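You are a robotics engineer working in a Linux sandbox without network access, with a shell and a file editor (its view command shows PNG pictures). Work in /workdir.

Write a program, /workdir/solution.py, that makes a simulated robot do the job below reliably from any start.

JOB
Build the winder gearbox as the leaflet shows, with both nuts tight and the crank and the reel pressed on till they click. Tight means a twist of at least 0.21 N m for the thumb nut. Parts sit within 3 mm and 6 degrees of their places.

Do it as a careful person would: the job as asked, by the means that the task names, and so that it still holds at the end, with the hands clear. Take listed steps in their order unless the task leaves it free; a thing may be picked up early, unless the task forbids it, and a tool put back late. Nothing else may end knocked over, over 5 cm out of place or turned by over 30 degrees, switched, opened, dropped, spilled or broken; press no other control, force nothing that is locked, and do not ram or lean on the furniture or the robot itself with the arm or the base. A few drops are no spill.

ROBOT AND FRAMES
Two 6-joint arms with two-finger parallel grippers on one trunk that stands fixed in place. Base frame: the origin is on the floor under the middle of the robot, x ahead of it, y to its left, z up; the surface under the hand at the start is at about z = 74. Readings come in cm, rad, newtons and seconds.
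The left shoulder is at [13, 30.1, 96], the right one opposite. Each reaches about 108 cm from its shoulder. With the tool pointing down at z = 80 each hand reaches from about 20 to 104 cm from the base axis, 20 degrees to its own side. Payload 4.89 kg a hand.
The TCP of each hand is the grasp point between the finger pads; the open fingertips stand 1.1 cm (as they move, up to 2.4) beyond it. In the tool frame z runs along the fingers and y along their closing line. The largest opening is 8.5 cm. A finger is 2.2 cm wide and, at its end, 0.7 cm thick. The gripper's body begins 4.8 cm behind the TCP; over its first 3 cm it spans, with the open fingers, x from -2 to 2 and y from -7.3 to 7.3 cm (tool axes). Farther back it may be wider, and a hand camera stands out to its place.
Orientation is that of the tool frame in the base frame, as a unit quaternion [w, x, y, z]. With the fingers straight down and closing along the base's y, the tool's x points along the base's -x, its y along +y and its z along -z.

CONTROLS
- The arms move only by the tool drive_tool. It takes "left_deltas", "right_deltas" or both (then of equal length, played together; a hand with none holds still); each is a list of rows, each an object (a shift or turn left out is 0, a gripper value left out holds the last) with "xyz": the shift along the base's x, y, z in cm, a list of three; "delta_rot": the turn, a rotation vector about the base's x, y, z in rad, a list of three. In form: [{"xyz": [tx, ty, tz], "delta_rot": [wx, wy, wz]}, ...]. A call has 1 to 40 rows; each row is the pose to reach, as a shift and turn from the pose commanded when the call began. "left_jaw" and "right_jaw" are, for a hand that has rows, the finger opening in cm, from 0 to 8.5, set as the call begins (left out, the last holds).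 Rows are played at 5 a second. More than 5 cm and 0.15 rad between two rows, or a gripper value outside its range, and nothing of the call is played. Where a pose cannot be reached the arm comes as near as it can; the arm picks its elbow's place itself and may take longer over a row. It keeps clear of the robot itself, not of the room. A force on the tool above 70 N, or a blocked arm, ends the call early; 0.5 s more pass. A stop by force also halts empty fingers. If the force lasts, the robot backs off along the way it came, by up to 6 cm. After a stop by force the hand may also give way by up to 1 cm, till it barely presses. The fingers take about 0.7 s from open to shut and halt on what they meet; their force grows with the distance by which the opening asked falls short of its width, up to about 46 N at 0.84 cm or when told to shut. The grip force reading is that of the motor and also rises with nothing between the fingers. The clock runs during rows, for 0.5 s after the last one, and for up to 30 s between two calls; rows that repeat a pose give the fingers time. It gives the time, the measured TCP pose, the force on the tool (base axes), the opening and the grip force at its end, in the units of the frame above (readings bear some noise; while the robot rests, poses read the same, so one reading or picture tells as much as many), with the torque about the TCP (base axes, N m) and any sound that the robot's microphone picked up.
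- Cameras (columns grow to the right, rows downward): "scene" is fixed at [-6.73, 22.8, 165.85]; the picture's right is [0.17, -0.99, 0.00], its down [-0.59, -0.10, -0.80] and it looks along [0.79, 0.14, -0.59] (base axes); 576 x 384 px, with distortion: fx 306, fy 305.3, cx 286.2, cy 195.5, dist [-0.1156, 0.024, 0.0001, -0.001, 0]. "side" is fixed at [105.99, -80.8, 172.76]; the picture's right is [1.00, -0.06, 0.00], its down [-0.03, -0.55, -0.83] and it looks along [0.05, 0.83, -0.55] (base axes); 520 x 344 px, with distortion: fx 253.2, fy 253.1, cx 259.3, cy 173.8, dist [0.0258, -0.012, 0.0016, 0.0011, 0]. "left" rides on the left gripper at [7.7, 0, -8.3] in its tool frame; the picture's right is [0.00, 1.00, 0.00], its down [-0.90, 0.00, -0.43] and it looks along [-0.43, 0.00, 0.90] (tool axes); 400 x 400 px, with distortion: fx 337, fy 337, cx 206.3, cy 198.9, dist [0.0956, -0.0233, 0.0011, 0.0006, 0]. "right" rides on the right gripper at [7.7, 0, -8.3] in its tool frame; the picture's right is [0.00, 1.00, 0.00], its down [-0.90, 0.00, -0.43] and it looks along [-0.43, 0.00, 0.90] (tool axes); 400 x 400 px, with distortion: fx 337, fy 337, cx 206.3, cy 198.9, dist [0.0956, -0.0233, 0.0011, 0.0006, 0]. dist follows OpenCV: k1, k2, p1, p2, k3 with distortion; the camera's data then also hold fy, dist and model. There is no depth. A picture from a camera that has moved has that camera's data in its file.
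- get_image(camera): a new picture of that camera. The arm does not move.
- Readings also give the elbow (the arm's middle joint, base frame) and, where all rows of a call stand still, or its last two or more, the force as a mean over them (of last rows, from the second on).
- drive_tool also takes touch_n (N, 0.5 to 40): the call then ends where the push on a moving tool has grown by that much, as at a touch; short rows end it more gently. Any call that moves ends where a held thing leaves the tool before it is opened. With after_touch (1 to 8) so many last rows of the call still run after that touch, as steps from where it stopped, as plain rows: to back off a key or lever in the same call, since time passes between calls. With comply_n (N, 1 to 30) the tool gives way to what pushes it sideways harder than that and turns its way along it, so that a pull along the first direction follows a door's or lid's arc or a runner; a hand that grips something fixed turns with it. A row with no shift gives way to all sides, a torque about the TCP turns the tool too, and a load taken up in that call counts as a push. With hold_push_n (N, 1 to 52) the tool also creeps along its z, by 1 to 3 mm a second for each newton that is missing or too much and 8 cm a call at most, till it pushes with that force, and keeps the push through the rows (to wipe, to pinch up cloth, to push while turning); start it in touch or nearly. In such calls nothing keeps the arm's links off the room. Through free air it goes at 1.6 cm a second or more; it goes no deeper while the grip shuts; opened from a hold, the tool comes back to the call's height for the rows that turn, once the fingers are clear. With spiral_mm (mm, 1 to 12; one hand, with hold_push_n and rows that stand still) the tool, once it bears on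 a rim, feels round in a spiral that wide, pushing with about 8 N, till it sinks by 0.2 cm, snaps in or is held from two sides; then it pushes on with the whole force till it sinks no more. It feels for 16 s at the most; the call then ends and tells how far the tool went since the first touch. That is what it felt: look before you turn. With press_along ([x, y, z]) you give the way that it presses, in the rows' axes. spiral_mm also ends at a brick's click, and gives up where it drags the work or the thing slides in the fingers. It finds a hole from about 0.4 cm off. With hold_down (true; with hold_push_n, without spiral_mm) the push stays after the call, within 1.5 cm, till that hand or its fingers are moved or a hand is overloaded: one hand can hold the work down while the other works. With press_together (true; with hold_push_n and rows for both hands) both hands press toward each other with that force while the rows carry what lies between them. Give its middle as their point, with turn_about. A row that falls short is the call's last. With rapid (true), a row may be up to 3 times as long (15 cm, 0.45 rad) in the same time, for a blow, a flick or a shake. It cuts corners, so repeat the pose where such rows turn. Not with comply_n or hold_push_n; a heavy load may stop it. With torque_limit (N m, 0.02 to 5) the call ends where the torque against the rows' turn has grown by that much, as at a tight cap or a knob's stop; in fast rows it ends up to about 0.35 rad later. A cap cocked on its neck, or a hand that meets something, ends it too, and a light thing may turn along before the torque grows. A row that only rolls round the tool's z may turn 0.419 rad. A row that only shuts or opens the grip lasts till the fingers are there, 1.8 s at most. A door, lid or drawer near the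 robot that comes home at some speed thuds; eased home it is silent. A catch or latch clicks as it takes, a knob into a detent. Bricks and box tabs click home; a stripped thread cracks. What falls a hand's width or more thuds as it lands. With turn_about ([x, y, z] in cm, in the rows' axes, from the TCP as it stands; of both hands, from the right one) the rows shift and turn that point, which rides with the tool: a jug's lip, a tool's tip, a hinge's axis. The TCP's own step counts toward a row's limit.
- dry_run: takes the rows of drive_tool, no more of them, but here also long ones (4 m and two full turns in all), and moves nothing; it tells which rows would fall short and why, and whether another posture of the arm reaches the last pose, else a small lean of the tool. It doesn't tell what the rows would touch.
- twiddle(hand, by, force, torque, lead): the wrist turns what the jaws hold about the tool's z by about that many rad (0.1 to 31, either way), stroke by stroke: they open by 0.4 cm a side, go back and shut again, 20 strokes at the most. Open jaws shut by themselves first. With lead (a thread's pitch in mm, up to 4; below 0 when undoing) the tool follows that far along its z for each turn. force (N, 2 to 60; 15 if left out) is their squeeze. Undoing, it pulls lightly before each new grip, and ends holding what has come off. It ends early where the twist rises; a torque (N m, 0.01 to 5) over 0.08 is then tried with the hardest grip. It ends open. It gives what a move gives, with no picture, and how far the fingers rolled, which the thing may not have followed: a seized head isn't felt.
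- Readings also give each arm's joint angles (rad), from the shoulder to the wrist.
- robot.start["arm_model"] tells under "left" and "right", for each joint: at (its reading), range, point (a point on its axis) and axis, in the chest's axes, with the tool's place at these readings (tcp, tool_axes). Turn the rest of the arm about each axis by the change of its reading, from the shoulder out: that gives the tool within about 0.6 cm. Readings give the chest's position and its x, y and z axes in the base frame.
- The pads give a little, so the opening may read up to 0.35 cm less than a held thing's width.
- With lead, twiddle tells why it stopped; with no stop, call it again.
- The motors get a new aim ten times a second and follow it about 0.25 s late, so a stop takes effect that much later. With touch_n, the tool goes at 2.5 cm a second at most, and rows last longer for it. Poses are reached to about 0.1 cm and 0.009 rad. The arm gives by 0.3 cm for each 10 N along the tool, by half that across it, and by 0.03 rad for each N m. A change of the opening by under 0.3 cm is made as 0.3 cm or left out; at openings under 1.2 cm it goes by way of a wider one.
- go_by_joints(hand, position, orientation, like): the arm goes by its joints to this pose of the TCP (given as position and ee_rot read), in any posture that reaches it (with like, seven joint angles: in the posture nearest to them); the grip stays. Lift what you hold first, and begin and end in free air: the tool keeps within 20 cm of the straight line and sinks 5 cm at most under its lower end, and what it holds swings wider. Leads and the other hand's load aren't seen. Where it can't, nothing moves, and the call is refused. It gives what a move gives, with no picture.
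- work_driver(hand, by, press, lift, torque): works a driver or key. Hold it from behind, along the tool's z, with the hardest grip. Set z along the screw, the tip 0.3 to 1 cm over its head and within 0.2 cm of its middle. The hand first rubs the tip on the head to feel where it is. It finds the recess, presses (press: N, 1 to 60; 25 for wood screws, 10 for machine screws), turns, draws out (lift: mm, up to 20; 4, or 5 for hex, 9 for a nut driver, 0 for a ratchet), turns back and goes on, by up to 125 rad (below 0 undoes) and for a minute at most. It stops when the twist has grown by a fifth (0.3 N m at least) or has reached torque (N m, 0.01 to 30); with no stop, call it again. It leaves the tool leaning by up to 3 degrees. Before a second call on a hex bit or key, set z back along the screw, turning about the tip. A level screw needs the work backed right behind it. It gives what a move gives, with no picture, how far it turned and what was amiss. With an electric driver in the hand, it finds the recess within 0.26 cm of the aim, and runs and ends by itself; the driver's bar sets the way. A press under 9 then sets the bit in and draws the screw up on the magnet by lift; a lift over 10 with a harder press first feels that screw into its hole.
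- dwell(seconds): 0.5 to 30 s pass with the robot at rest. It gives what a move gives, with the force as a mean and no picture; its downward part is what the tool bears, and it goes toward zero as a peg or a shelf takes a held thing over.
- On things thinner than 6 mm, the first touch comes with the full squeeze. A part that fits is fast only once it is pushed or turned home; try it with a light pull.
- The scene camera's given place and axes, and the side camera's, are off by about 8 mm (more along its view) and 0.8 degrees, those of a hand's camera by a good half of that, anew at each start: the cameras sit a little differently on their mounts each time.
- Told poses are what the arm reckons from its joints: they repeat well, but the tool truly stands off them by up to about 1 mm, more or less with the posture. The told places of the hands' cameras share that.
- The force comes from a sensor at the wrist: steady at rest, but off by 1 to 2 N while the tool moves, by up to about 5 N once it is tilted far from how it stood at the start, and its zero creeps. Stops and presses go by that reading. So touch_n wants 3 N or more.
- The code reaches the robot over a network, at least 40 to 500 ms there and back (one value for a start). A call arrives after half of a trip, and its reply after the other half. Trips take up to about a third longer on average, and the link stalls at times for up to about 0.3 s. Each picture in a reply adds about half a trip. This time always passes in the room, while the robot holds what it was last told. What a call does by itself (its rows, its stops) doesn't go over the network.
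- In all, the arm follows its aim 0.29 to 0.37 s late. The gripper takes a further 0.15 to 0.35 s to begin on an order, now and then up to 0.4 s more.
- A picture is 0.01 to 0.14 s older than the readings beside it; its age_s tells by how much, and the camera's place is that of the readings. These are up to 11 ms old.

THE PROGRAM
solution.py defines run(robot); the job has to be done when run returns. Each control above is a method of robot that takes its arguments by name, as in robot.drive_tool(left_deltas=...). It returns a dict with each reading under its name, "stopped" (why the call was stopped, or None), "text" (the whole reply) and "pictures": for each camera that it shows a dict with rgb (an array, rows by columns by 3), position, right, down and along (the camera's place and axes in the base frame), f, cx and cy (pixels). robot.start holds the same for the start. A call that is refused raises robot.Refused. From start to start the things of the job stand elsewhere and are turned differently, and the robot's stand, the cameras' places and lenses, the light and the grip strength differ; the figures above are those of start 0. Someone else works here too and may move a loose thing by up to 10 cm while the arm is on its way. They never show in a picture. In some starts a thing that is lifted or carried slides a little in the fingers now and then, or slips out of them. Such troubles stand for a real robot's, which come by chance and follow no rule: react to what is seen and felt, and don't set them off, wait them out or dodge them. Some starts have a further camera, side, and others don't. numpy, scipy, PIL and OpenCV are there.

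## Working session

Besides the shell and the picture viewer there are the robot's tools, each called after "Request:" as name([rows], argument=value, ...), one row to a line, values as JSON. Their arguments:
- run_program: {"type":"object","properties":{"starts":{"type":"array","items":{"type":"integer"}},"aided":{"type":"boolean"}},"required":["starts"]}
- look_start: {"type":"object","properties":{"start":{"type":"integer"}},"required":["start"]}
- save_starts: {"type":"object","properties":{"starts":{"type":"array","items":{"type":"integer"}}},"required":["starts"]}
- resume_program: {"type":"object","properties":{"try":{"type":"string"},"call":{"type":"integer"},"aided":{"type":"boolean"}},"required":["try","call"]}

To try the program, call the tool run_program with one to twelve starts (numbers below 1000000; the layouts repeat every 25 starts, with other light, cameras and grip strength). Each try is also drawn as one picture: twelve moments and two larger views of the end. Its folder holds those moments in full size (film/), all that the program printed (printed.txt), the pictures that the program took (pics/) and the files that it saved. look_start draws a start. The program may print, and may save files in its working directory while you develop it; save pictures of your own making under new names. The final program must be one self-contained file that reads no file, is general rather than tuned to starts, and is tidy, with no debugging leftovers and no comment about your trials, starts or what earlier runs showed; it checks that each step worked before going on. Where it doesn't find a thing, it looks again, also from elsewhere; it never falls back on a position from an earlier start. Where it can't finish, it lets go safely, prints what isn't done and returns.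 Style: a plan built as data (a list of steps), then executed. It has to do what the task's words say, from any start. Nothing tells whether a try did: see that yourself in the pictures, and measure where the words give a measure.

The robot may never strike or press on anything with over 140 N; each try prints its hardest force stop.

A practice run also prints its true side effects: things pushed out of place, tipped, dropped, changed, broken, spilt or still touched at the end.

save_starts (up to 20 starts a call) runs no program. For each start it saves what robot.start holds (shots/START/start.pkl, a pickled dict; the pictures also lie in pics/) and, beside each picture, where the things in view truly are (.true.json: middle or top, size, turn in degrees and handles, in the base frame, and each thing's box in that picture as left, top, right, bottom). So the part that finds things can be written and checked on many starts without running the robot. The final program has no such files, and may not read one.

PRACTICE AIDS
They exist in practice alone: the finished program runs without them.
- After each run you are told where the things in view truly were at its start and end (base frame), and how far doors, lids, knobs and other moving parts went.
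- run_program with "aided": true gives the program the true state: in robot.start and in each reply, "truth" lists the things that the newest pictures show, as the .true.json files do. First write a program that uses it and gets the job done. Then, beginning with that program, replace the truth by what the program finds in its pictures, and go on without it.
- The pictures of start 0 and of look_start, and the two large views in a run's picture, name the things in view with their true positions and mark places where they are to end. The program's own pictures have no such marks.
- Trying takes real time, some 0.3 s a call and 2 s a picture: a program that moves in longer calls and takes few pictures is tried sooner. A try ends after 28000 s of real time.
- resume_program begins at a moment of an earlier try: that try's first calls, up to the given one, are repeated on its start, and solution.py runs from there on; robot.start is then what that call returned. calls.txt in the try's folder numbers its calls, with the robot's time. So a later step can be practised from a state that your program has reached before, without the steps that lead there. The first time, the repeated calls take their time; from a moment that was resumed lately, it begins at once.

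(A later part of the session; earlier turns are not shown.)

View /workdir/dev/a.png

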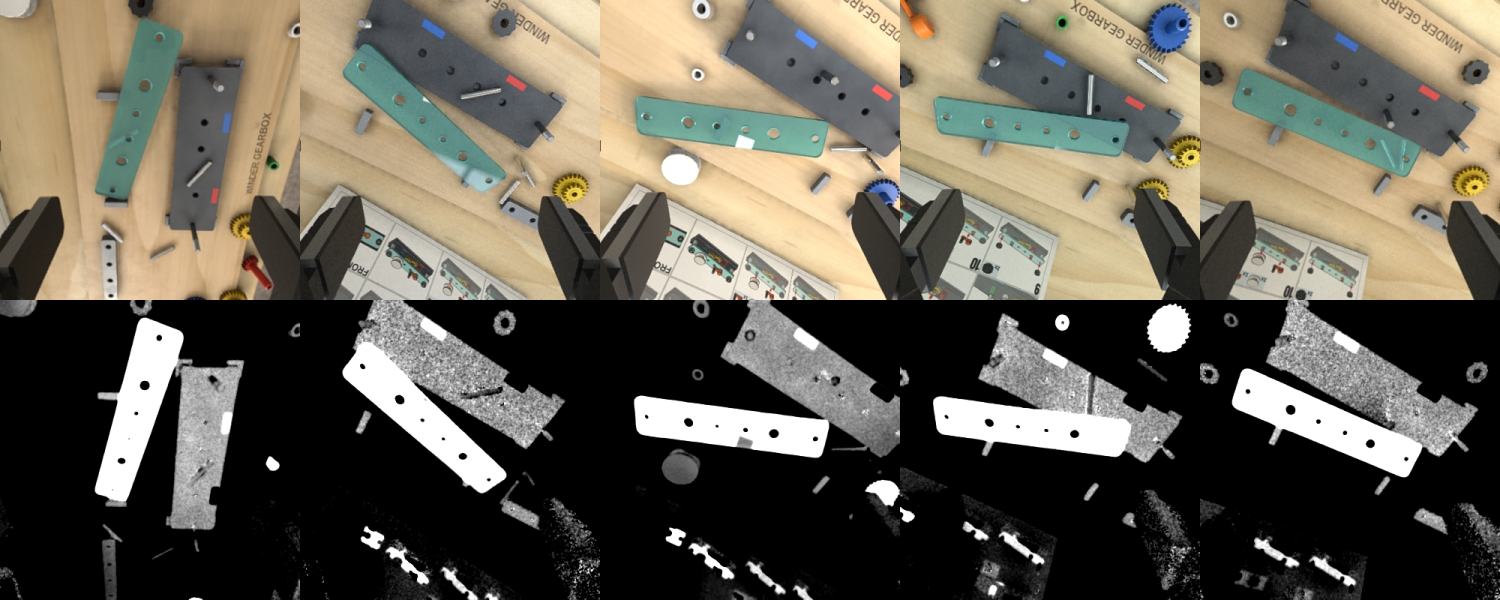

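```bash
cd /workdir; wc -l src/*.py; ls dev
```

```text
   98 src/a_core.py
  149 src/b_view.py
  125 src/c_kit.py
  150 src/d_arm.py
  192 src/e_parts.py
  376 src/f_see.py
  196 src/g_grasp.py
   50 src/h_bench.py
  453 src/i_build.py
   17 src/z_run.py
 1806 total
a.png
b.png
ba.py
bot1.py
bx.sh
c.png
cal.pkl
cl.py
crops.py
env.py
ex1.py
ex2.py
ex3.py
fing.py
fing2.py
fit.pkl
kin.py
lg.py
lib0.py
m1.py
m2.py
m3.py
m4.py
m5.py
m6.py
m7.py
mont.py
off.py
ov.py
src_015
src_018
t1.py
t_ax.py
t_ax2.py
t_cal.py
t_col.py
t_cr.py
t_g2.py
t_grasp.py
t_hand.py
t_ins.py
t_low.py
t_moved.py
t_rec.py
t_slip.py
t_sur.py
tune.py
xp.py
```

```bash
cd /workdir; cat src/a_core.py src/b_view.py src/c_kit.py
```

```text
"""Builds the winder gearbox of the leaflet with one arm and its hand camera.

Lengths are in cm, angles in rad, forces in N.  Once the base plate is found, all work is
done in the kit's frame: origin on the board under the middle of the plate, x toward the
blue mark, y toward the cover's rest, z up.
"""
import re
from dataclasses import dataclass, replace

import cv2
import numpy as np
from scipy import ndimage
from scipy.optimize import least_squares
from scipy.spatial.transform import Rotation

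# ---------------------------------------------------------------- geometry

X, Y, Z = np.eye(3)
DOWN = np.diag([-1.0, 1.0, -1.0])          # the tool's axes with the fingers straight down


class Trouble(Exception):
    """A step did not go as it should; it may be tried again."""


class Failure(Exception):
    """The job cannot be finished."""


def unit(v):
    v = np.asarray(v, float)
    return v / np.maximum(np.linalg.norm(v, axis=-1, keepdims=True), 1e-12)


def turn(rotvec):
    return Rotation.from_rotvec(rotvec).as_matrix()


def rotvec(matrix):
    return Rotation.from_matrix(matrix).as_rotvec()


def wrap(angle):
    return (angle + np.pi) % (2 * np.pi) - np.pi


def heading(v):
    return np.arctan2(v[..., 1], v[..., 0])


def level(angle):
    """The horizontal unit vector(s) with this heading."""
    return np.stack([np.cos(angle), np.sin(angle), np.zeros_like(angle)], -1)


def swing(a, b):
    """The rotation vector of the shortest turn from direction a to direction b."""
    axis = np.cross(a, b)
    sine = np.linalg.norm(axis)
    if sine < 1e-9:
        return np.zeros(3) if a @ b > 0 else np.pi * unit(np.cross(a, [0.6, 0.8, 0.1]))
    return axis / sine * np.arctan2(sine, a @ b)


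class Pose:
    """A place p and axes R (columns); `a @ b` chains poses, `a(points)` maps points."""

    def __init__(self, p=(0, 0, 0), R=np.eye(3)):
        self.p, self.R = np.array(p, float), np.array(R, float)

    def __matmul__(self, other):
        return Pose(self(other.p), self.R @ other.R)

    def __call__(self, points):
        return np.asarray(points, float) @ self.R.T + self.p

    def local(self, points):
        return (np.asarray(points, float) - self.p) @ self.R

    def inverse(self):
        return Pose(-self.p @ self.R, self.R.T)

    def shifted(self, by):
        return Pose(self.p + by, self.R)

    def turned(self, by, about):
        R = turn(by)
        return Pose(about + R @ (self.p - about), R @ self.R)

    @property
    def axis(self):
        return self.R[:, 2]

    @property
    def tilt(self):
        return np.arccos(np.clip(self.R[2, 2], -1, 1))


# ---------------------------------------------------------------- pictures

MOUNT = Pose([7.7, 0.0, -8.3], turn([-0.3488, -0.3488, 1.5424]))   # the camera in the tool frame


def finger_tip(jaw):
    """How far the finger tips stand beyond the TCP at this opening."""
    return np.sqrt(33.05 - (jaw / 2 - 0.55) ** 2) - 3.3


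class View:
    """One picture of a hand's camera, with the tool's pose and the opening at that time."""

    def __init__(self, picture, jaw, frame, mount):
        self.rgb = np.asarray(picture["rgb"], np.float32)
        self.focal = np.array([picture["f"], picture.get("fy", picture["f"])], float)
        self.centre = np.array([picture["cx"], picture["cy"]], float)
        self.dist = np.array(picture.get("dist", np.zeros(5)), float)
        axes = np.column_stack([picture["right"], picture["down"], picture["along"]])
        self.tool_in_base = Pose(picture["position"], turn(rotvec(axes))) @ MOUNT.inverse()
        self.jaw = jaw
        self.size = np.array(self.rgb.shape[1::-1])
        smooth = cv2.GaussianBlur(self.rgb, (0, 0), 0.6)
        red, green, blue = np.moveaxis(smooth, -1, 0)
        self.tones = np.dstack([(red + green + blue) / 3, red - green, (red + green) / 2 - blue])
        self.shades = {}
        self.place(frame, mount)

    def place(self, frame, mount):
        self.tool = frame.inverse() @ self.tool_in_base
        self.camera = self.tool @ mount

    def project(self, points, camera=None):
        local = (camera or self.camera).local(points)
        xy = local[..., :2] / np.maximum(local[..., 2:], 0.1)
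        x, y = np.moveaxis(np.clip(xy, -1.5, 1.5), -1, 0)
        k1, k2, p1, p2, k3 = self.dist
        r2 = x * x + y * y
        gain = 1 + r2 * (k1 + r2 * (k2 + r2 * k3))
        return np.stack([x * gain + 2 * p1 * x * y + p2 * (r2 + 2 * x * x),
                         y * gain + 2 * p2 * x * y + p1 * (r2 + 2 * y * y)], -1) * self.focal + self.centre

    def rays(self, pixels):
        matrix = np.array([[self.focal[0], 0, self.centre[0]], [0, self.focal[1], self.centre[1]], [0, 0, 1]])
        xy = cv2.undistortPoints(np.array(pixels, float).reshape(-1, 1, 2), matrix, self.dist)[:, 0]
        return unit(np.column_stack([xy, np.ones(len(xy))])) @ self.camera.R.T

    def on_plane(self, pixels, z):
        rays = self.rays(pixels)
        return self.camera.p + rays * ((z - self.camera.p[2]) / np.minimum(rays[:, 2:], -1e-3))

    def scale(self, point):
        """Pixels per cm at this point."""
        return self.focal[0] / np.linalg.norm(point - self.camera.p)

    def within(self, pixels, margin=3):
        return np.all((pixels >= margin) & (pixels <= self.size - 1 - margin), -1)

    def sample(self, image, pixels):
        grid = np.asarray(pixels, np.float32)
        flat = grid.reshape(len(grid), -1, 2)
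        values = cv2.remap(image, flat, None, cv2.INTER_LINEAR, borderMode=cv2.BORDER_REPLICATE)
        return values.reshape(grid.shape[:-1] + image.shape[2:])

    def paint(self, clouds, grow=0):
        """The mask of the pixels that the convex hulls of these point clouds cover."""
        mask = np.zeros(self.rgb.shape[:2], np.uint8)
        for cloud in clouds:
            hull = cv2.convexHull(np.int32(self.project(cloud) * 16))
            cv2.fillConvexPoly(mask, hull, 1, shift=4)
        return cv2.dilate(mask, np.ones((2 * grow + 1,) * 2, np.uint8)) > 0


@dataclass
class Edges:
    """Points on a thing's edges, each with the edge's direction and its outward side."""
    points: np.ndarray
    along: np.ndarray
    outward: np.ndarray
    contrast: np.ndarray        # the outward change of tones to look for; all 0 for any change

    @staticmethod
    def line(a, b, outward, count, contrast=(0, 0, 0)):
        rows = (np.tile(np.array(v, float), (count, 1)) for v in (unit(np.subtract(b, a)), outward, contrast))
        return Edges(np.linspace(a, b, count), *rows)

    @staticmethod
    def circle(centre, radius, angles, contrast=(0, 0, 0)):
        return Edges(centre + radius * level(angles), level(angles + np.pi / 2), level(angles),
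                     np.tile(np.array(contrast, float), (len(angles), 1)))

    @staticmethod
    def join(parts):
        return Edges(*(np.concatenate(column) for column in zip(*(vars(e).values() for e in parts))))

    def __getitem__(self, keep):
        return Edges(*(column[keep] for column in vars(self).values()))


BRIGHTER = (1, 0, 0)


class Match:
    """Where a view shows these edges, searched within `reach` pixels across each of them."""
    STEP, FAINT = 0.5, 2.5

    def __init__(self, view, edges, pose, reach, image=None):
        pixels = view.project(pose(edges.points))
        along = view.project(pose(edges.points + 0.02 * edges.along)) - pixels
        outward = view.project(pose(edges.points + 0.02 * edges.outward)) - pixels
        normal = unit(along[:, ::-1] * [1, -1])
        normal[(normal * outward).sum(1) < 0] *= -1
        seen = view.within(pixels, reach + 2)
        edges, pixels, normal = edges[seen], pixels[seen], normal[seen]
        self.view, self.count = view, len(pixels)
        if not self.count:
            self.points, self.pixels, self.normal, self.weight = np.zeros((0, 3)), pixels, normal, np.zeros(0)
            return
        steps = np.arange(-reach - 1.5, reach + 1.6, self.STEP)
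        profile = view.sample(view.tones if image is None else image, pixels[:, None] + steps[:, None] * normal[:, None])
        slope = (profile[:, 3:] + profile[:, 2:-1] - profile[:, 1:-2] - profile[:, :-3]) / (4 * self.STEP)
        steps = (steps[3:] + steps[:-3]) / 2
        signed = (slope * edges.contrast[:, None]).sum(-1)
        strength = np.where(edges.contrast.any(1)[:, None], signed, np.linalg.norm(slope, axis=-1))
        before, here, after = strength[:, :-2], strength[:, 1:-1], strength[:, 2:]
        peaks = np.where((here >= before) & (here > after), np.maximum(here, 0), 0)
        best = np.argmax(peaks * np.exp(-0.8 * (steps[1:-1] / reach) ** 2), 1)
        rows = np.arange(self.count)
        before, here, after = before[rows, best], here[rows, best], after[rows, best]
        offset = steps[best + 1] + self.STEP * (before - after) / (2 * np.minimum(before - 2 * here + after, -1e-6))
        found = peaks[rows, best] > self.FAINT
        self.points, self.normal = edges.points[found], normal[found]
        self.pixels = (pixels + offset[:, None] * normal)[found]
        self.weight = np.minimum(here[found] / 14, 1)

    def misses(self, pose, camera=None):
        """How far each edge point of the thing at this pose lies from where it was seen."""
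        return ((self.view.project(pose(self.points), camera) - self.pixels) * self.normal).sum(1)

    def support(self, pose):
        """How many of the edge points the picture bears out."""
        return float(np.sum(np.sqrt(self.weight) * np.exp(-0.5 * (self.misses(pose) / 0.7) ** 2)))


def soften(misses, scale):
    """Residuals whose squares sum to a Cauchy loss, so that stray edges count little."""
    return np.sign(misses) * scale * np.sqrt(np.log1p((misses / scale) ** 2))


# ---------------------------------------------------------------- the kit and the calibration

PLATE_TOP, PLATE_HALF = 2.0, np.array([12.5, 3.5])
MARK_X, MARK_Y, MARK_Z, MARK_HALF = 5.7, -2.8, 2.03, np.array([1.3, 0.4])
AXLE_X, STUD_X = (-5.7, -1.9, 1.9, 5.7), (-11.2, 11.2)
REDDER, BLUER = np.array([0, 1.0, 0]), np.array([0, 0, -1.0])


def blobs(mask):
    """The connected patches of a mask, each as an array of its pixels."""
    labels, _ = ndimage.label(mask)
    for number, box in enumerate(ndimage.find_objects(labels), 1):
        rows, columns = np.nonzero(labels[box] == number)
        yield np.column_stack([columns + box[1].start, rows + box[0].start])


def spot_plate(view, z):
    """The kit's frame from a view that shows the plate's red and blue mark at about height z."""
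    red, green, blue = np.moveaxis(cv2.GaussianBlur(view.rgb, (0, 0), 0.7) + 8, -1, 0)

    def marks(mask):
        for pixels in blobs(mask):
            spots = view.on_plane(pixels, z)
            if len(pixels) >= 8 and 1.3 < np.linalg.norm(np.ptp(spots, axis=0)) < 5:
                yield spots.mean(0)

    xs = np.linspace(-9, 9, 13)
    plate = np.array([[x, y, PLATE_TOP] for x in xs for y in (-1.4, 1.4, 2.6)])
    board = np.array([[x, 7.0, 0] for x in xs])
    blue_marks = list(marks((blue > 1.45 * red) & (blue > 1.2 * green)))
    for a in marks((red > 1.5 * green) & (red > 1.35 * blue) & (green < 1.25 * blue)):
        for b in blue_marks:
            if abs(np.linalg.norm(b - a) - 2 * MARK_X) > 1.3:
                continue
            axes = turn(heading(b - a) * Z)
            frame = Pose((a + b) / 2 - axes @ [0, MARK_Y, MARK_Z], axes)
            on, beside = (view.sample(view.rgb, view.project(frame(p)))[:, 0] for p in (plate, board))
            if np.percentile(on, 80) < 0.75 * np.percentile(beside, 75):
                return frame
    return None


def mark_edges():
    lines = []
    for x, colour in ((-MARK_X, REDDER), (MARK_X, BLUER)):
        middle = np.array([x, MARK_Y, MARK_Z])
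        for side in (-1, 1):
            a, b = middle + side * MARK_HALF[1] * Y, middle + side * MARK_HALF[0] * X
            lines += [Edges.line(a - X, a + X, side * Y, 8, -colour),
                      Edges.line(b - 0.2 * Y, b + 0.2 * Y, side * X, 5, -colour)]
    return Edges.join(lines)


def plate_edges(eye):
    """The plate's outline, where it stands out against the board when seen from eye."""
    lines = []
    for outward, along, half, length in ((X, Y, PLATE_HALF[0], 1.6), (Y, X, PLATE_HALF[1], 9.5)):
        for side in (-1, 1):
            middle = side * half * outward + PLATE_TOP * Z
            if side * outward @ (eye - middle) < -2:
                lines.append(Edges.line(middle - length * along, middle + length * along,
                                        side * outward, int(4 + 1.5 * length), BRIGHTER))
    return Edges.join(lines + [mark_edges()])


def finger_edges(jaw):
    """The outline of the pads in the tool frame; their rounded tips are seen set back."""
    tip, lines = finger_tip(jaw), []
    for side in (-1, 1):
        y = side * jaw / 2
        lines += [Edges.line([0.88, y + 0.15 * side, tip], [0.88, y + 0.5 * side, tip], Z, 5, BRIGHTER),
                  Edges.line([0.55, y, tip], [-0.55, y, tip], -side * Y, 4, BRIGHTER),
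                  Edges.line([-1.1, y, tip - 0.7], [-1.1, y, tip - 2.7], -side * Y, 4, BRIGHTER)]
    return Edges.join(lines)


def finger_clouds(jaw):
    """Point clouds in the tool frame whose hulls hold the fingers as the camera sees them."""
    tip = finger_tip(jaw)
    pieces = ([(1.1, 0, 0.75, 0), (1.1, 0, 0.75, 3.8)],
              [(0.8, 0.5, 1.0, 0.5), (0.8, 0.5, 1.4, 1.2), (0.9, 0.5, 1.6, 3.5)],
              [(1.8, 0.1, 1.5, 3.6), (1.8, 0.1, 3.2, 4.3), (1.8, 0.1, 4.2, 5.6), (1.8, 0.1, 4.5, 7.5)])
    return [np.array([[sx * x, side * (jaw / 2 + y), tip - back]
                      for x, inner, outer, back in piece for y in (inner, outer) for sx in (-1, 1)])
            for side in (-1, 1) for piece in pieces]


def fingers_in(view, grow=1):
    return view.paint([view.tool(cloud) for cloud in finger_clouds(view.jaw)], grow)


def unhidden(view, edges, pose, mask):
    pixels = np.clip(np.int32(view.project(pose(edges.points)) + 0.5), 0, view.size - 1)
    return edges[~mask[pixels[:, 1], pixels[:, 0]]]


def calibrate(views, frame, mount, reaches=(14, 9, 6, 4, 2.5, 1.5, 1.5)):
    """Fits the kit's frame and the camera's true mount to views of the plate and the fingers."""
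    def unpack(v):
        return Pose(v[:3], turn(v[3] * Z)), Pose(MOUNT.p + v[4:7], MOUNT.R @ turn(v[7:]))

    def residuals(v):
        kit, camera = unpack(v)
        rows = [np.sqrt(m.weight) * soften(m.misses(kit, m.view.tool_in_base @ camera), reach / 4) for m in plates]
        rows += [0.5 * np.sqrt(m.weight) * soften(m.misses(Pose(), camera), reach / 4) for m in pads]
        return np.concatenate(rows + [v[4:7] / 0.5, v[7:] / 0.01])

    values = np.r_[frame.p, heading(frame.R[:, 0]), mount.p - MOUNT.p, rotvec(MOUNT.R.T @ mount.R)]
    for reach in reaches:
        frame, mount = unpack(values)
        plates, pads = [], []
        for view in views:
            view.place(frame, mount)
            edges = mark_edges() if reach > 5 else plate_edges(view.camera.p)
            plates.append(Match(view, unhidden(view, edges, Pose(), fingers_in(view, 4)), Pose(), reach))
            if reach < 7:
                pads.append(Match(view, finger_edges(view.jaw), view.tool, 1.5 * reach))
        values = least_squares(residuals, values, x_scale=np.r_[1, 1, 1, 0.05, 1, 1, 1, 0.05, 0.05, 0.05]).x
    frame, mount = unpack(values)
    for view in views:
        view.place(frame, mount)
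    quality = sum(m.support(Pose()) for m in plates) / max(sum(m.count for m in plates), 1)
    return frame, mount, quality
```

```bash
cd /workdir; cat src/d_arm.py src/e_parts.py
```

```text
# ---------------------------------------------------------------- the arm

FLIP = np.diag([1.0, -1.0, -1.0])          # the tool's axes with the fingers down and the camera toward +x


def tool_axes(spin, lean=(0, 0, 0)):
    """Fingers down with the camera toward heading `spin`, then tipped by the rotation vector `lean`."""
    return turn(lean) @ turn(spin * Z) @ FLIP


def spin_and_lean(R):
    lean = swing(-Z, R[:, 2])
    return heading((turn(-lean) @ R)[:, 0]), lean


class Arm:
    """One arm with its elbow up, steered in `frame`."""
    LINKS, SIDE, WRIST, TOOL = 81.7, 13.4, 10.0, 24.2      # its lengths
    FOLD, ROLL, LOW = 61.0, 2.95, 16.5                     # the limits of its posture

    def __init__(self, robot, hand):
        self.robot, self.hand = robot, hand
        self.hub_in_base = np.add(robot.start["arm_model"][hand]["point"][0], robot.start["chest position"])
        self.sign = -1.0 if hand == "left" else 1.0
        self.frame, self.mount = Pose(), MOUNT
        self.reply, self.bias, self.sounds = robot.start, np.zeros(3), []
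        self.aim_in_base = self.told

    @property
    def told(self):
        w, x, y, z = self.reply[self.hand + "_ee_rot"]
        return Pose(self.reply[self.hand + "_position"], Rotation.from_quat([x, y, z, w]).as_matrix())

    @property
    def pose(self):
        """Where the tool is, as the last reply tells it."""
        return self.frame.inverse() @ self.told.shifted(self.bias)

    @property
    def aim(self):
        """Where the tool was last sent."""
        return self.frame.inverse() @ self.aim_in_base

    @property
    def hub(self):
        return self.frame.local(self.hub_in_base)

    @property
    def jaw(self):
        return float(self.reply[self.hand + "_gripper_width"])

    @property
    def force(self):
        return np.array(self.reply[self.hand + "_contact_force"]) @ self.frame.R

    @property
    def has_clicked(self):
        return self.sounds[-1:] in (["snap"], ["click"])

    def posture(self, p, R):
        """At these poses: the reach that the arm has to spare, the roll of its last joint and its wrist's height."""
        wrist = p - self.TOOL * R[..., 2] - self.hub
        radius = np.hypot(wrist[..., 0], wrist[..., 1])
        azimuth = heading(wrist) - self.sign * np.arcsin(np.minimum(self.SIDE / radius, 1))
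        fifth = unit(np.cross(R[..., 2], level(azimuth + np.pi / 2)))
        fourth = wrist - self.WRIST * fifth
        spare = self.LINKS - np.hypot((fourth * level(azimuth)).sum(-1), fourth[..., 2])
        roll = np.arctan2((fifth * R[..., 1]).sum(-1), -(fifth * R[..., 0]).sum(-1))
        return spare, roll, fourth[..., 2] + self.hub[2]

    def reaches(self, p, R, margin=0.8):
        spare, roll, height = self.posture(p, R)
        return (spare > margin) & (spare < self.FOLD) & (np.abs(roll) < self.ROLL) & (height > self.LOW)

    def call(self, control, **arguments):
        """Runs a control after which the tool's aim is wherever it has ended."""
        self.reply = getattr(self.robot, control)(**arguments)
        self.aim_in_base = self.told.shifted(self.bias)
        self.listen(self.reply)
        return self.reply

    def listen(self, reply):
        for line in reply["text"].splitlines():
            self.sounds += re.findall(r"snap|click|pop", line.partition("heard:")[2])

    def is_at(self, goal):
        return np.linalg.norm(self.pose.p - goal.p) < 0.5 and np.linalg.norm(rotvec(self.pose.R @ goal.R.T)) < 0.1

    def drive(self, poses, jaw=None, **options):
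        """Plays these poses as rows; tells why the call was stopped, if it was."""
        start, goals = self.aim_in_base, [self.frame @ pose for pose in poses]
        options[self.hand + "_deltas"] = [{"xyz": (goal.p - start.p).tolist(),
                                           "delta_rot": rotvec(goal.R @ start.R.T).tolist()} for goal in goals]
        if jaw is not None:
            options[self.hand + "_jaw"] = float(np.clip(jaw, 0, 8.5))
        stopped = self.call("drive_tool", **options)["stopped"]
        if not stopped and "hold_push_n" not in options and self.is_at(poses[-1]):
            self.aim_in_base = goals[-1]
        return stopped

    def push(self, poses, force, **options):
        """Plays these poses while pushing with this force, and then eases off till the tool barely presses."""
        self.drive(poses, hold_push_n=force, **options)
        for _ in range(6):
            if self.force[2] < 3:
                break
            self.drive([self.aim.shifted(0.04 * self.force[2] * Z)] * 2)
            self.aim_in_base = self.told.shifted(self.bias)

    def path(self, start, goal, step, twist=0.13):
        """Rows from start to goal that roll the tool the way round which its last joint allows."""
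        (spin0, lean0), (spin1, lean1) = spin_and_lean(start.R), spin_and_lean(goal.R)
        roll = self.posture(start.p, start.R)[1] - self.posture(goal.p, goal.R)[1]
        spin = wrap(spin1 - spin0)
        if abs(spin) > 0.3:
            spin = roll + wrap(spin - roll)
        count = np.linalg.norm(goal.p - start.p) / step, (abs(spin) + np.linalg.norm(lean1 - lean0)) / twist
        count = max(1, int(np.ceil(max(count))))
        return [Pose(start.p + t * (goal.p - start.p), tool_axes(spin0 + t * spin, lean0 + t * (lean1 - lean0)))
                for t in np.arange(1, count + 1) / count]

    def go(self, *goals, jaw=None, step=3.5, settle=1, **options):
        """Moves straight from goal to goal; tells why it was stopped, if it was."""
        rows, start = [], self.aim
        for goal in goals:
            rows += self.path(start, goal, step)
            start = goal
        rows += [start] * settle
        while rows:
            turned = np.cumsum([np.linalg.norm(rotvec(b.R @ a.R.T)) for a, b in zip([self.aim] + rows, rows)])
            count = min(40, int(np.sum(turned < 2.8)))
            stopped = self.drive(rows[:count], jaw, **options)
            if stopped:
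                return stopped
            rows = rows[count:]
        return None

    def set_jaw(self, jaw):
        return self.drive([self.aim] * 2, jaw)

    def look(self):
        """A picture from the hand's camera; the tool must rest in free air."""
        reply = self.robot.get_image(camera=self.hand)
        self.listen(reply)
        view = View(reply["pictures"][self.hand], self.jaw, self.frame, self.mount)
        self.bias = view.tool_in_base.p - self.told.p
        self.aim_in_base = view.tool_in_base
        return view


# ---------------------------------------------------------------- the parts

class Solid:
    """A box, or a cylinder along z, in its owner's frame."""

    def __init__(self, xs, ys, zs, colour=None, is_round=False):
        low, high = np.array([xs, ys, zs], float).T
        self.middle, self.half = (low + high) / 2, (high - low) / 2
        self.colour, self.is_round = colour, is_round
        if is_round:
            rim = level(np.linspace(0, 2 * np.pi, 32, endpoint=False))
        else:
            rim = np.array([[-1, -1, 0], [1, -1, 0], [1, 1, 0], [-1, 1, 0]])
        self.foot, self.head = (self.middle + (rim + end * Z) * self.half for end in (-1, 1))
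        self.cloud = np.vstack([self.foot, self.head])
        if self.half[0] > 10:
            spots = [[x, y, z] for x in np.linspace(-1, 1, 26) for y in np.linspace(-1, 1, 5) for z in (-1, 1)]
            self.skin = self.middle + spots * self.half
        else:
            self.skin = np.vstack([self.middle + (self.cloud - self.middle) * [across, across, along]
                                   for across, along in ((1, 1), (0.7, 1), (0.35, 1), (1, 0.35))])

    def distance(self, points):
        """How far the points lie outside; below 0 inside."""
        beyond = np.abs(points - self.middle)
        if self.is_round:
            beyond = np.stack([np.hypot(beyond[..., 0], beyond[..., 1]), beyond[..., 2]], -1) - self.half[1:]
        else:
            beyond = beyond - self.half
        return np.linalg.norm(np.maximum(beyond, 0), axis=-1) + np.minimum(beyond.max(-1), 0)


def disc(radius, foot, head, colour=None, x=0.0):
    return Solid((x - radius, x + radius), (-radius, radius), (foot, head), colour, True)


@dataclass
class Band:
    """A stretch of a part, from `foot` to `head` along z of `frame`, that the fingers may take across its `width`."""
    width: float
    foot: float
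    head: float
    floor: float = -np.inf          # the fingers must stay above this height
    spread: float = 0.08            # half the width over which a pad must bear on it
    frame: Pose = Pose()
    is_round: bool = True           # if not, the fingers must close along y
    cost: float = 0.0


@dataclass(eq=False)
class Kind:
    """A kind of part.  Its frame has the origin in the middle of its underside and z along its bore."""
    name: str
    solids: list
    bands: tuple = ()
    bores: tuple = (0.42, 0.42)     # the radius of the bore's mouth below and above
    holes: tuple = ()               # x and radius of further holes through it
    gaps: float = 0.0               # the width of the gaps between its teeth or lobes
    meshes: bool = False            # its teeth must go between those of a gear that is there before it
    reversible: bool = False        # either end may be up
    shiny: bool = False             # upright, its side looks like the wood around it
    face: str = None                # upright, only its end tells it from its shadow, by this colour
    slant: float = 0.0              # how far the fingers may lean while they put it in

    def __post_init__(self):
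        self.cloud = np.vstack([solid.cloud for solid in self.solids])
        self.height = self.cloud[:, 2].max()
        self.middle = (self.cloud.min(0) + self.cloud.max(0)) / 2
        self.balance = np.average([s.middle for s in self.solids], 0, [s.half.prod() for s in self.solids])
        self.radius = np.linalg.norm(self.cloud - self.middle, axis=1).max()
        self.colours = list(dict.fromkeys(solid.colour for solid in self.solids))
        self.is_round = all(solid.is_round and not solid.middle[0] for solid in self.solids)
        self.is_slim = self.height > 5 * np.ptp(self.cloud[:, 0])
        self.skin = np.vstack([solid.skin for solid in self.solids])
        self.feet = self.skin[self.skin[:, 2] < 0.01]

    def distance(self, points):
        return np.min([solid.distance(points) for solid in self.solids], 0)

    def topples(self, tilt):
        return self.is_slim and 0.01 < tilt < 0.9

    def stances(self):
        """Orientations spread over all the ways in which it may lie, upright first."""
        step, headings = np.pi / 10 if self.is_round else np.pi / 6, 36 if self.is_slim else 16
        tilts = np.arange(0, (np.pi / 2 if self.reversible else np.pi) + 0.01, step)
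        return [turn(azimuth * Z) @ turn(tilt * Y) @ turn(spin * Z) for tilt in tilts if not self.topples(tilt)
                for azimuth in np.linspace(0, 2 * np.pi, max(1, round(headings * np.sin(tilt))), endpoint=False)
                for spin in np.arange(0, 0.1 if self.is_round else 6.2, step)]


WHEEL = Band(5.1, 0.05, 0.65, spread=0.4, cost=0.4)
AXLE = Kind("axle", [disc(0.4, 0, 5.0, "white")], [Band(0.8, 2.4, 4.9, floor=2.4)],
            bores=(0, 0), reversible=True, shiny=True, slant=0.35)
SHORT_SPACER = Kind("short spacer", [disc(0.72, 0, 1.0, "white")], [Band(1.4, 0.05, 0.95)],
                    reversible=True, shiny=True, slant=0.2)
LONG_SPACER = Kind("long spacer", [disc(0.68, 0, 2.0, "green")], [Band(1.4, 0.05, 1.95)], reversible=True, slant=0.35)
PILLAR = Kind("pillar", [disc(0.92, 0, 3.1, "white")], [Band(1.8, 0.05, 3.05)], reversible=True, shiny=True, slant=0.35)
CRANK_GEAR = Kind("crank gear", [disc(1.5, 0, 0.8, "red"), disc(0.7, 0.8, 5.05, "red")],
                  [Band(1.4, 1.0, 5.0, floor=1.2)], gaps=0.7, slant=0.35)
DOUBLE_GEAR = Kind("double gear",
                   [disc(2.5, 0, 0.8, "yellow"), disc(1.55, 0.8, 1.8, "yellow"), disc(0.7, 1.8, 2.0, "yellow")],
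                   [Band(3.15, 1.1, 1.7, floor=1.12, spread=0.4), WHEEL], gaps=0.7, meshes=True)
REEL_GEAR = Kind("reel gear", [disc(2.45, 0, 0.7, "blue"), disc(0.65, 0.7, 3.1, "blue")],
                 [Band(1.4, 1.0, 3.0, floor=1.2), WHEEL], gaps=0.7, meshes=True, slant=0.2)
NUT = Kind("thumb nut", [disc(1.33, 0.55, 1.5, "black"), disc(0.8, 0, 0.55, "yellow")],
           [Band(2.8, 0.6, 1.45, floor=0.45, spread=0.4)], gaps=0.7, face="slate")
REEL = Kind("reel", [disc(2.6, 1.95, 2.2, "white"), disc(2.6, 0, 0.25, "white"), disc(1.5, 0.25, 1.95, "white")],
            [Band(5.2, 0.1, 2.2, spread=0.3)], bores=(0.8, 0))
CRANK = Kind("crank", [disc(1.1, 0, 1.4, "orange"), Solid((1.0, 3.8), (-0.65, 0.65), (0.05, 0.65), "orange"),
                       disc(0.55, 0.65, 2.95, "black", 3.2)],
             [Band(2.2, 0.05, 1.4), Band(1.1, 1.0, 2.85, frame=Pose(3.2 * X))]
             + [Band(1.4, -1, 1, frame=Pose(0.7 * Z, turn(side * np.pi / 2 * X)), is_round=False, cost=9)
                for side in (-1, 1)], bores=(0.8, 0))
COVER = Kind("cover", [Solid((-12.5, 12.5), (-2.6, 2.6), (0, 0.6), "teal")],
             [Band(5.2, -0.25, 0.6, spread=0.7, frame=Pose(x * X), is_round=False, cost=0.3 * abs(x))
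              for x in (0, -2, 2, -3.5)], bores=(0, 0),
             holes=[(side * x, radius) for x, radius in ((1.9, 0.44), (5.7, 0.75), (11.2, 0.48)) for side in (-1, 1)])


@dataclass(eq=False)
class Thing:
    kind: Kind
    pose: Pose
    score: float = 1.0

    @property
    def middle(self):
        return self.pose(self.kind.middle)

    @property
    def is_flat(self):
        return self.pose.tilt < 0.01

    @property
    def is_racked(self):
        """Whether it is an axle that has not been missed in its hole of the rack."""
        return self.kind is AXLE and self.score == 1 and RACK.distance(self.pose.p) < 0.1

    def clouds(self):
        return [self.pose(solid.cloud) for solid in self.kind.solids]

    def distance(self, points):
        return self.kind.distance(self.pose.local(points))

    def flipped(self):
        return Thing(self.kind, self.pose.turned(np.pi * self.pose.R[:, 0], self.middle), self.score)


TABLE, BOARD = -1.0, Solid((-34, 34), (-10, 18), (-1, 0))
PLATE = Solid((-12.5, 12.5), (-3.5, 3.5), (0, PLATE_TOP))
RACK = Solid((-30.8, -15.5), (12.4, 14.6), (0, 1.2))
RACK_HOLES = [np.array([x, 13.5, 0]) for x in (-17.15, -21.15, -25.15, -29.15)]
COVER_REST = np.array([0, 12, 1.2])
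COVER_PROPS = [Solid((x - 0.8, x + 0.8), (9.6, 14.4), (0, 1.2)) for x in (-8, 8)]
CLEATS = [Solid(sorted((10.2 * sx, 13.3 * sx)), sorted((1.0 * sy, 4.3 * sy)), (0, 1.7)) for sx in (-1, 1) for sy in (-1, 1)]
STUDS = [disc(0.4, PLATE_TOP, 7.2, x=x) for x in STUD_X]
MARKS = [Solid((x - 1.3, x + 1.3), (-3.2, -2.4), (1.9, MARK_Z), colour) for x, colour in ((-MARK_X, "red"), (MARK_X, "blue"))]
FIXTURES = Thing(Kind("kit", [PLATE, RACK, *COVER_PROPS, *CLEATS, *STUDS, *MARKS]), Pose())
SOCKETS = [Solid((x - 0.55, x + 0.55), (y - 0.55, y + 0.55), (z, 3), is_round=True)
           for x, y, z in RACK_HOLES + [(x, 0, 0.8) for x in AXLE_X]]


class Ground:
    """The table, the kit's board and these things on it, as something for a loose part to rest on."""

    def __init__(self, things):
        self.fixed = [(Pose(), solid) for solid in (BOARD, *FIXTURES.kind.solids)]
        self.added = [(thing.pose, solid) for thing in things for solid in thing.kind.solids]

    def gap(self, points, least_width=0.0):
        """How far the points are from it; below 0 inside."""
        low, high = points.reshape(-1, 3).min(0), points.reshape(-1, 3).max(0)
        centre, reach = (low + high) / 2, np.linalg.norm(high - low) / 2 + 1

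        def nearest(solids, gaps):
            for pose, solid in solids:
                if 2 * solid.half[0] > least_width and solid.distance(pose.local(centre)) < reach:
                    gaps = np.minimum(gaps, solid.distance(pose.local(points)))
            return gaps

        gaps = nearest(self.fixed, points[..., 2] - TABLE)
        gaps = np.maximum(gaps, -nearest([(Pose(), socket) for socket in SOCKETS], np.inf))
        return nearest(self.added, gaps)

    def under(self, points):
        """The height of the surface below each of these points."""
        lines = points[:, None] - np.arange(0, points[:, 2].max() - TABLE + 0.1, 0.05)[:, None] * Z
        gaps = self.gap(lines)
        return (lines[..., 2] - gaps)[np.arange(len(points)), np.argmax(gaps < 0.03, 1)]
```

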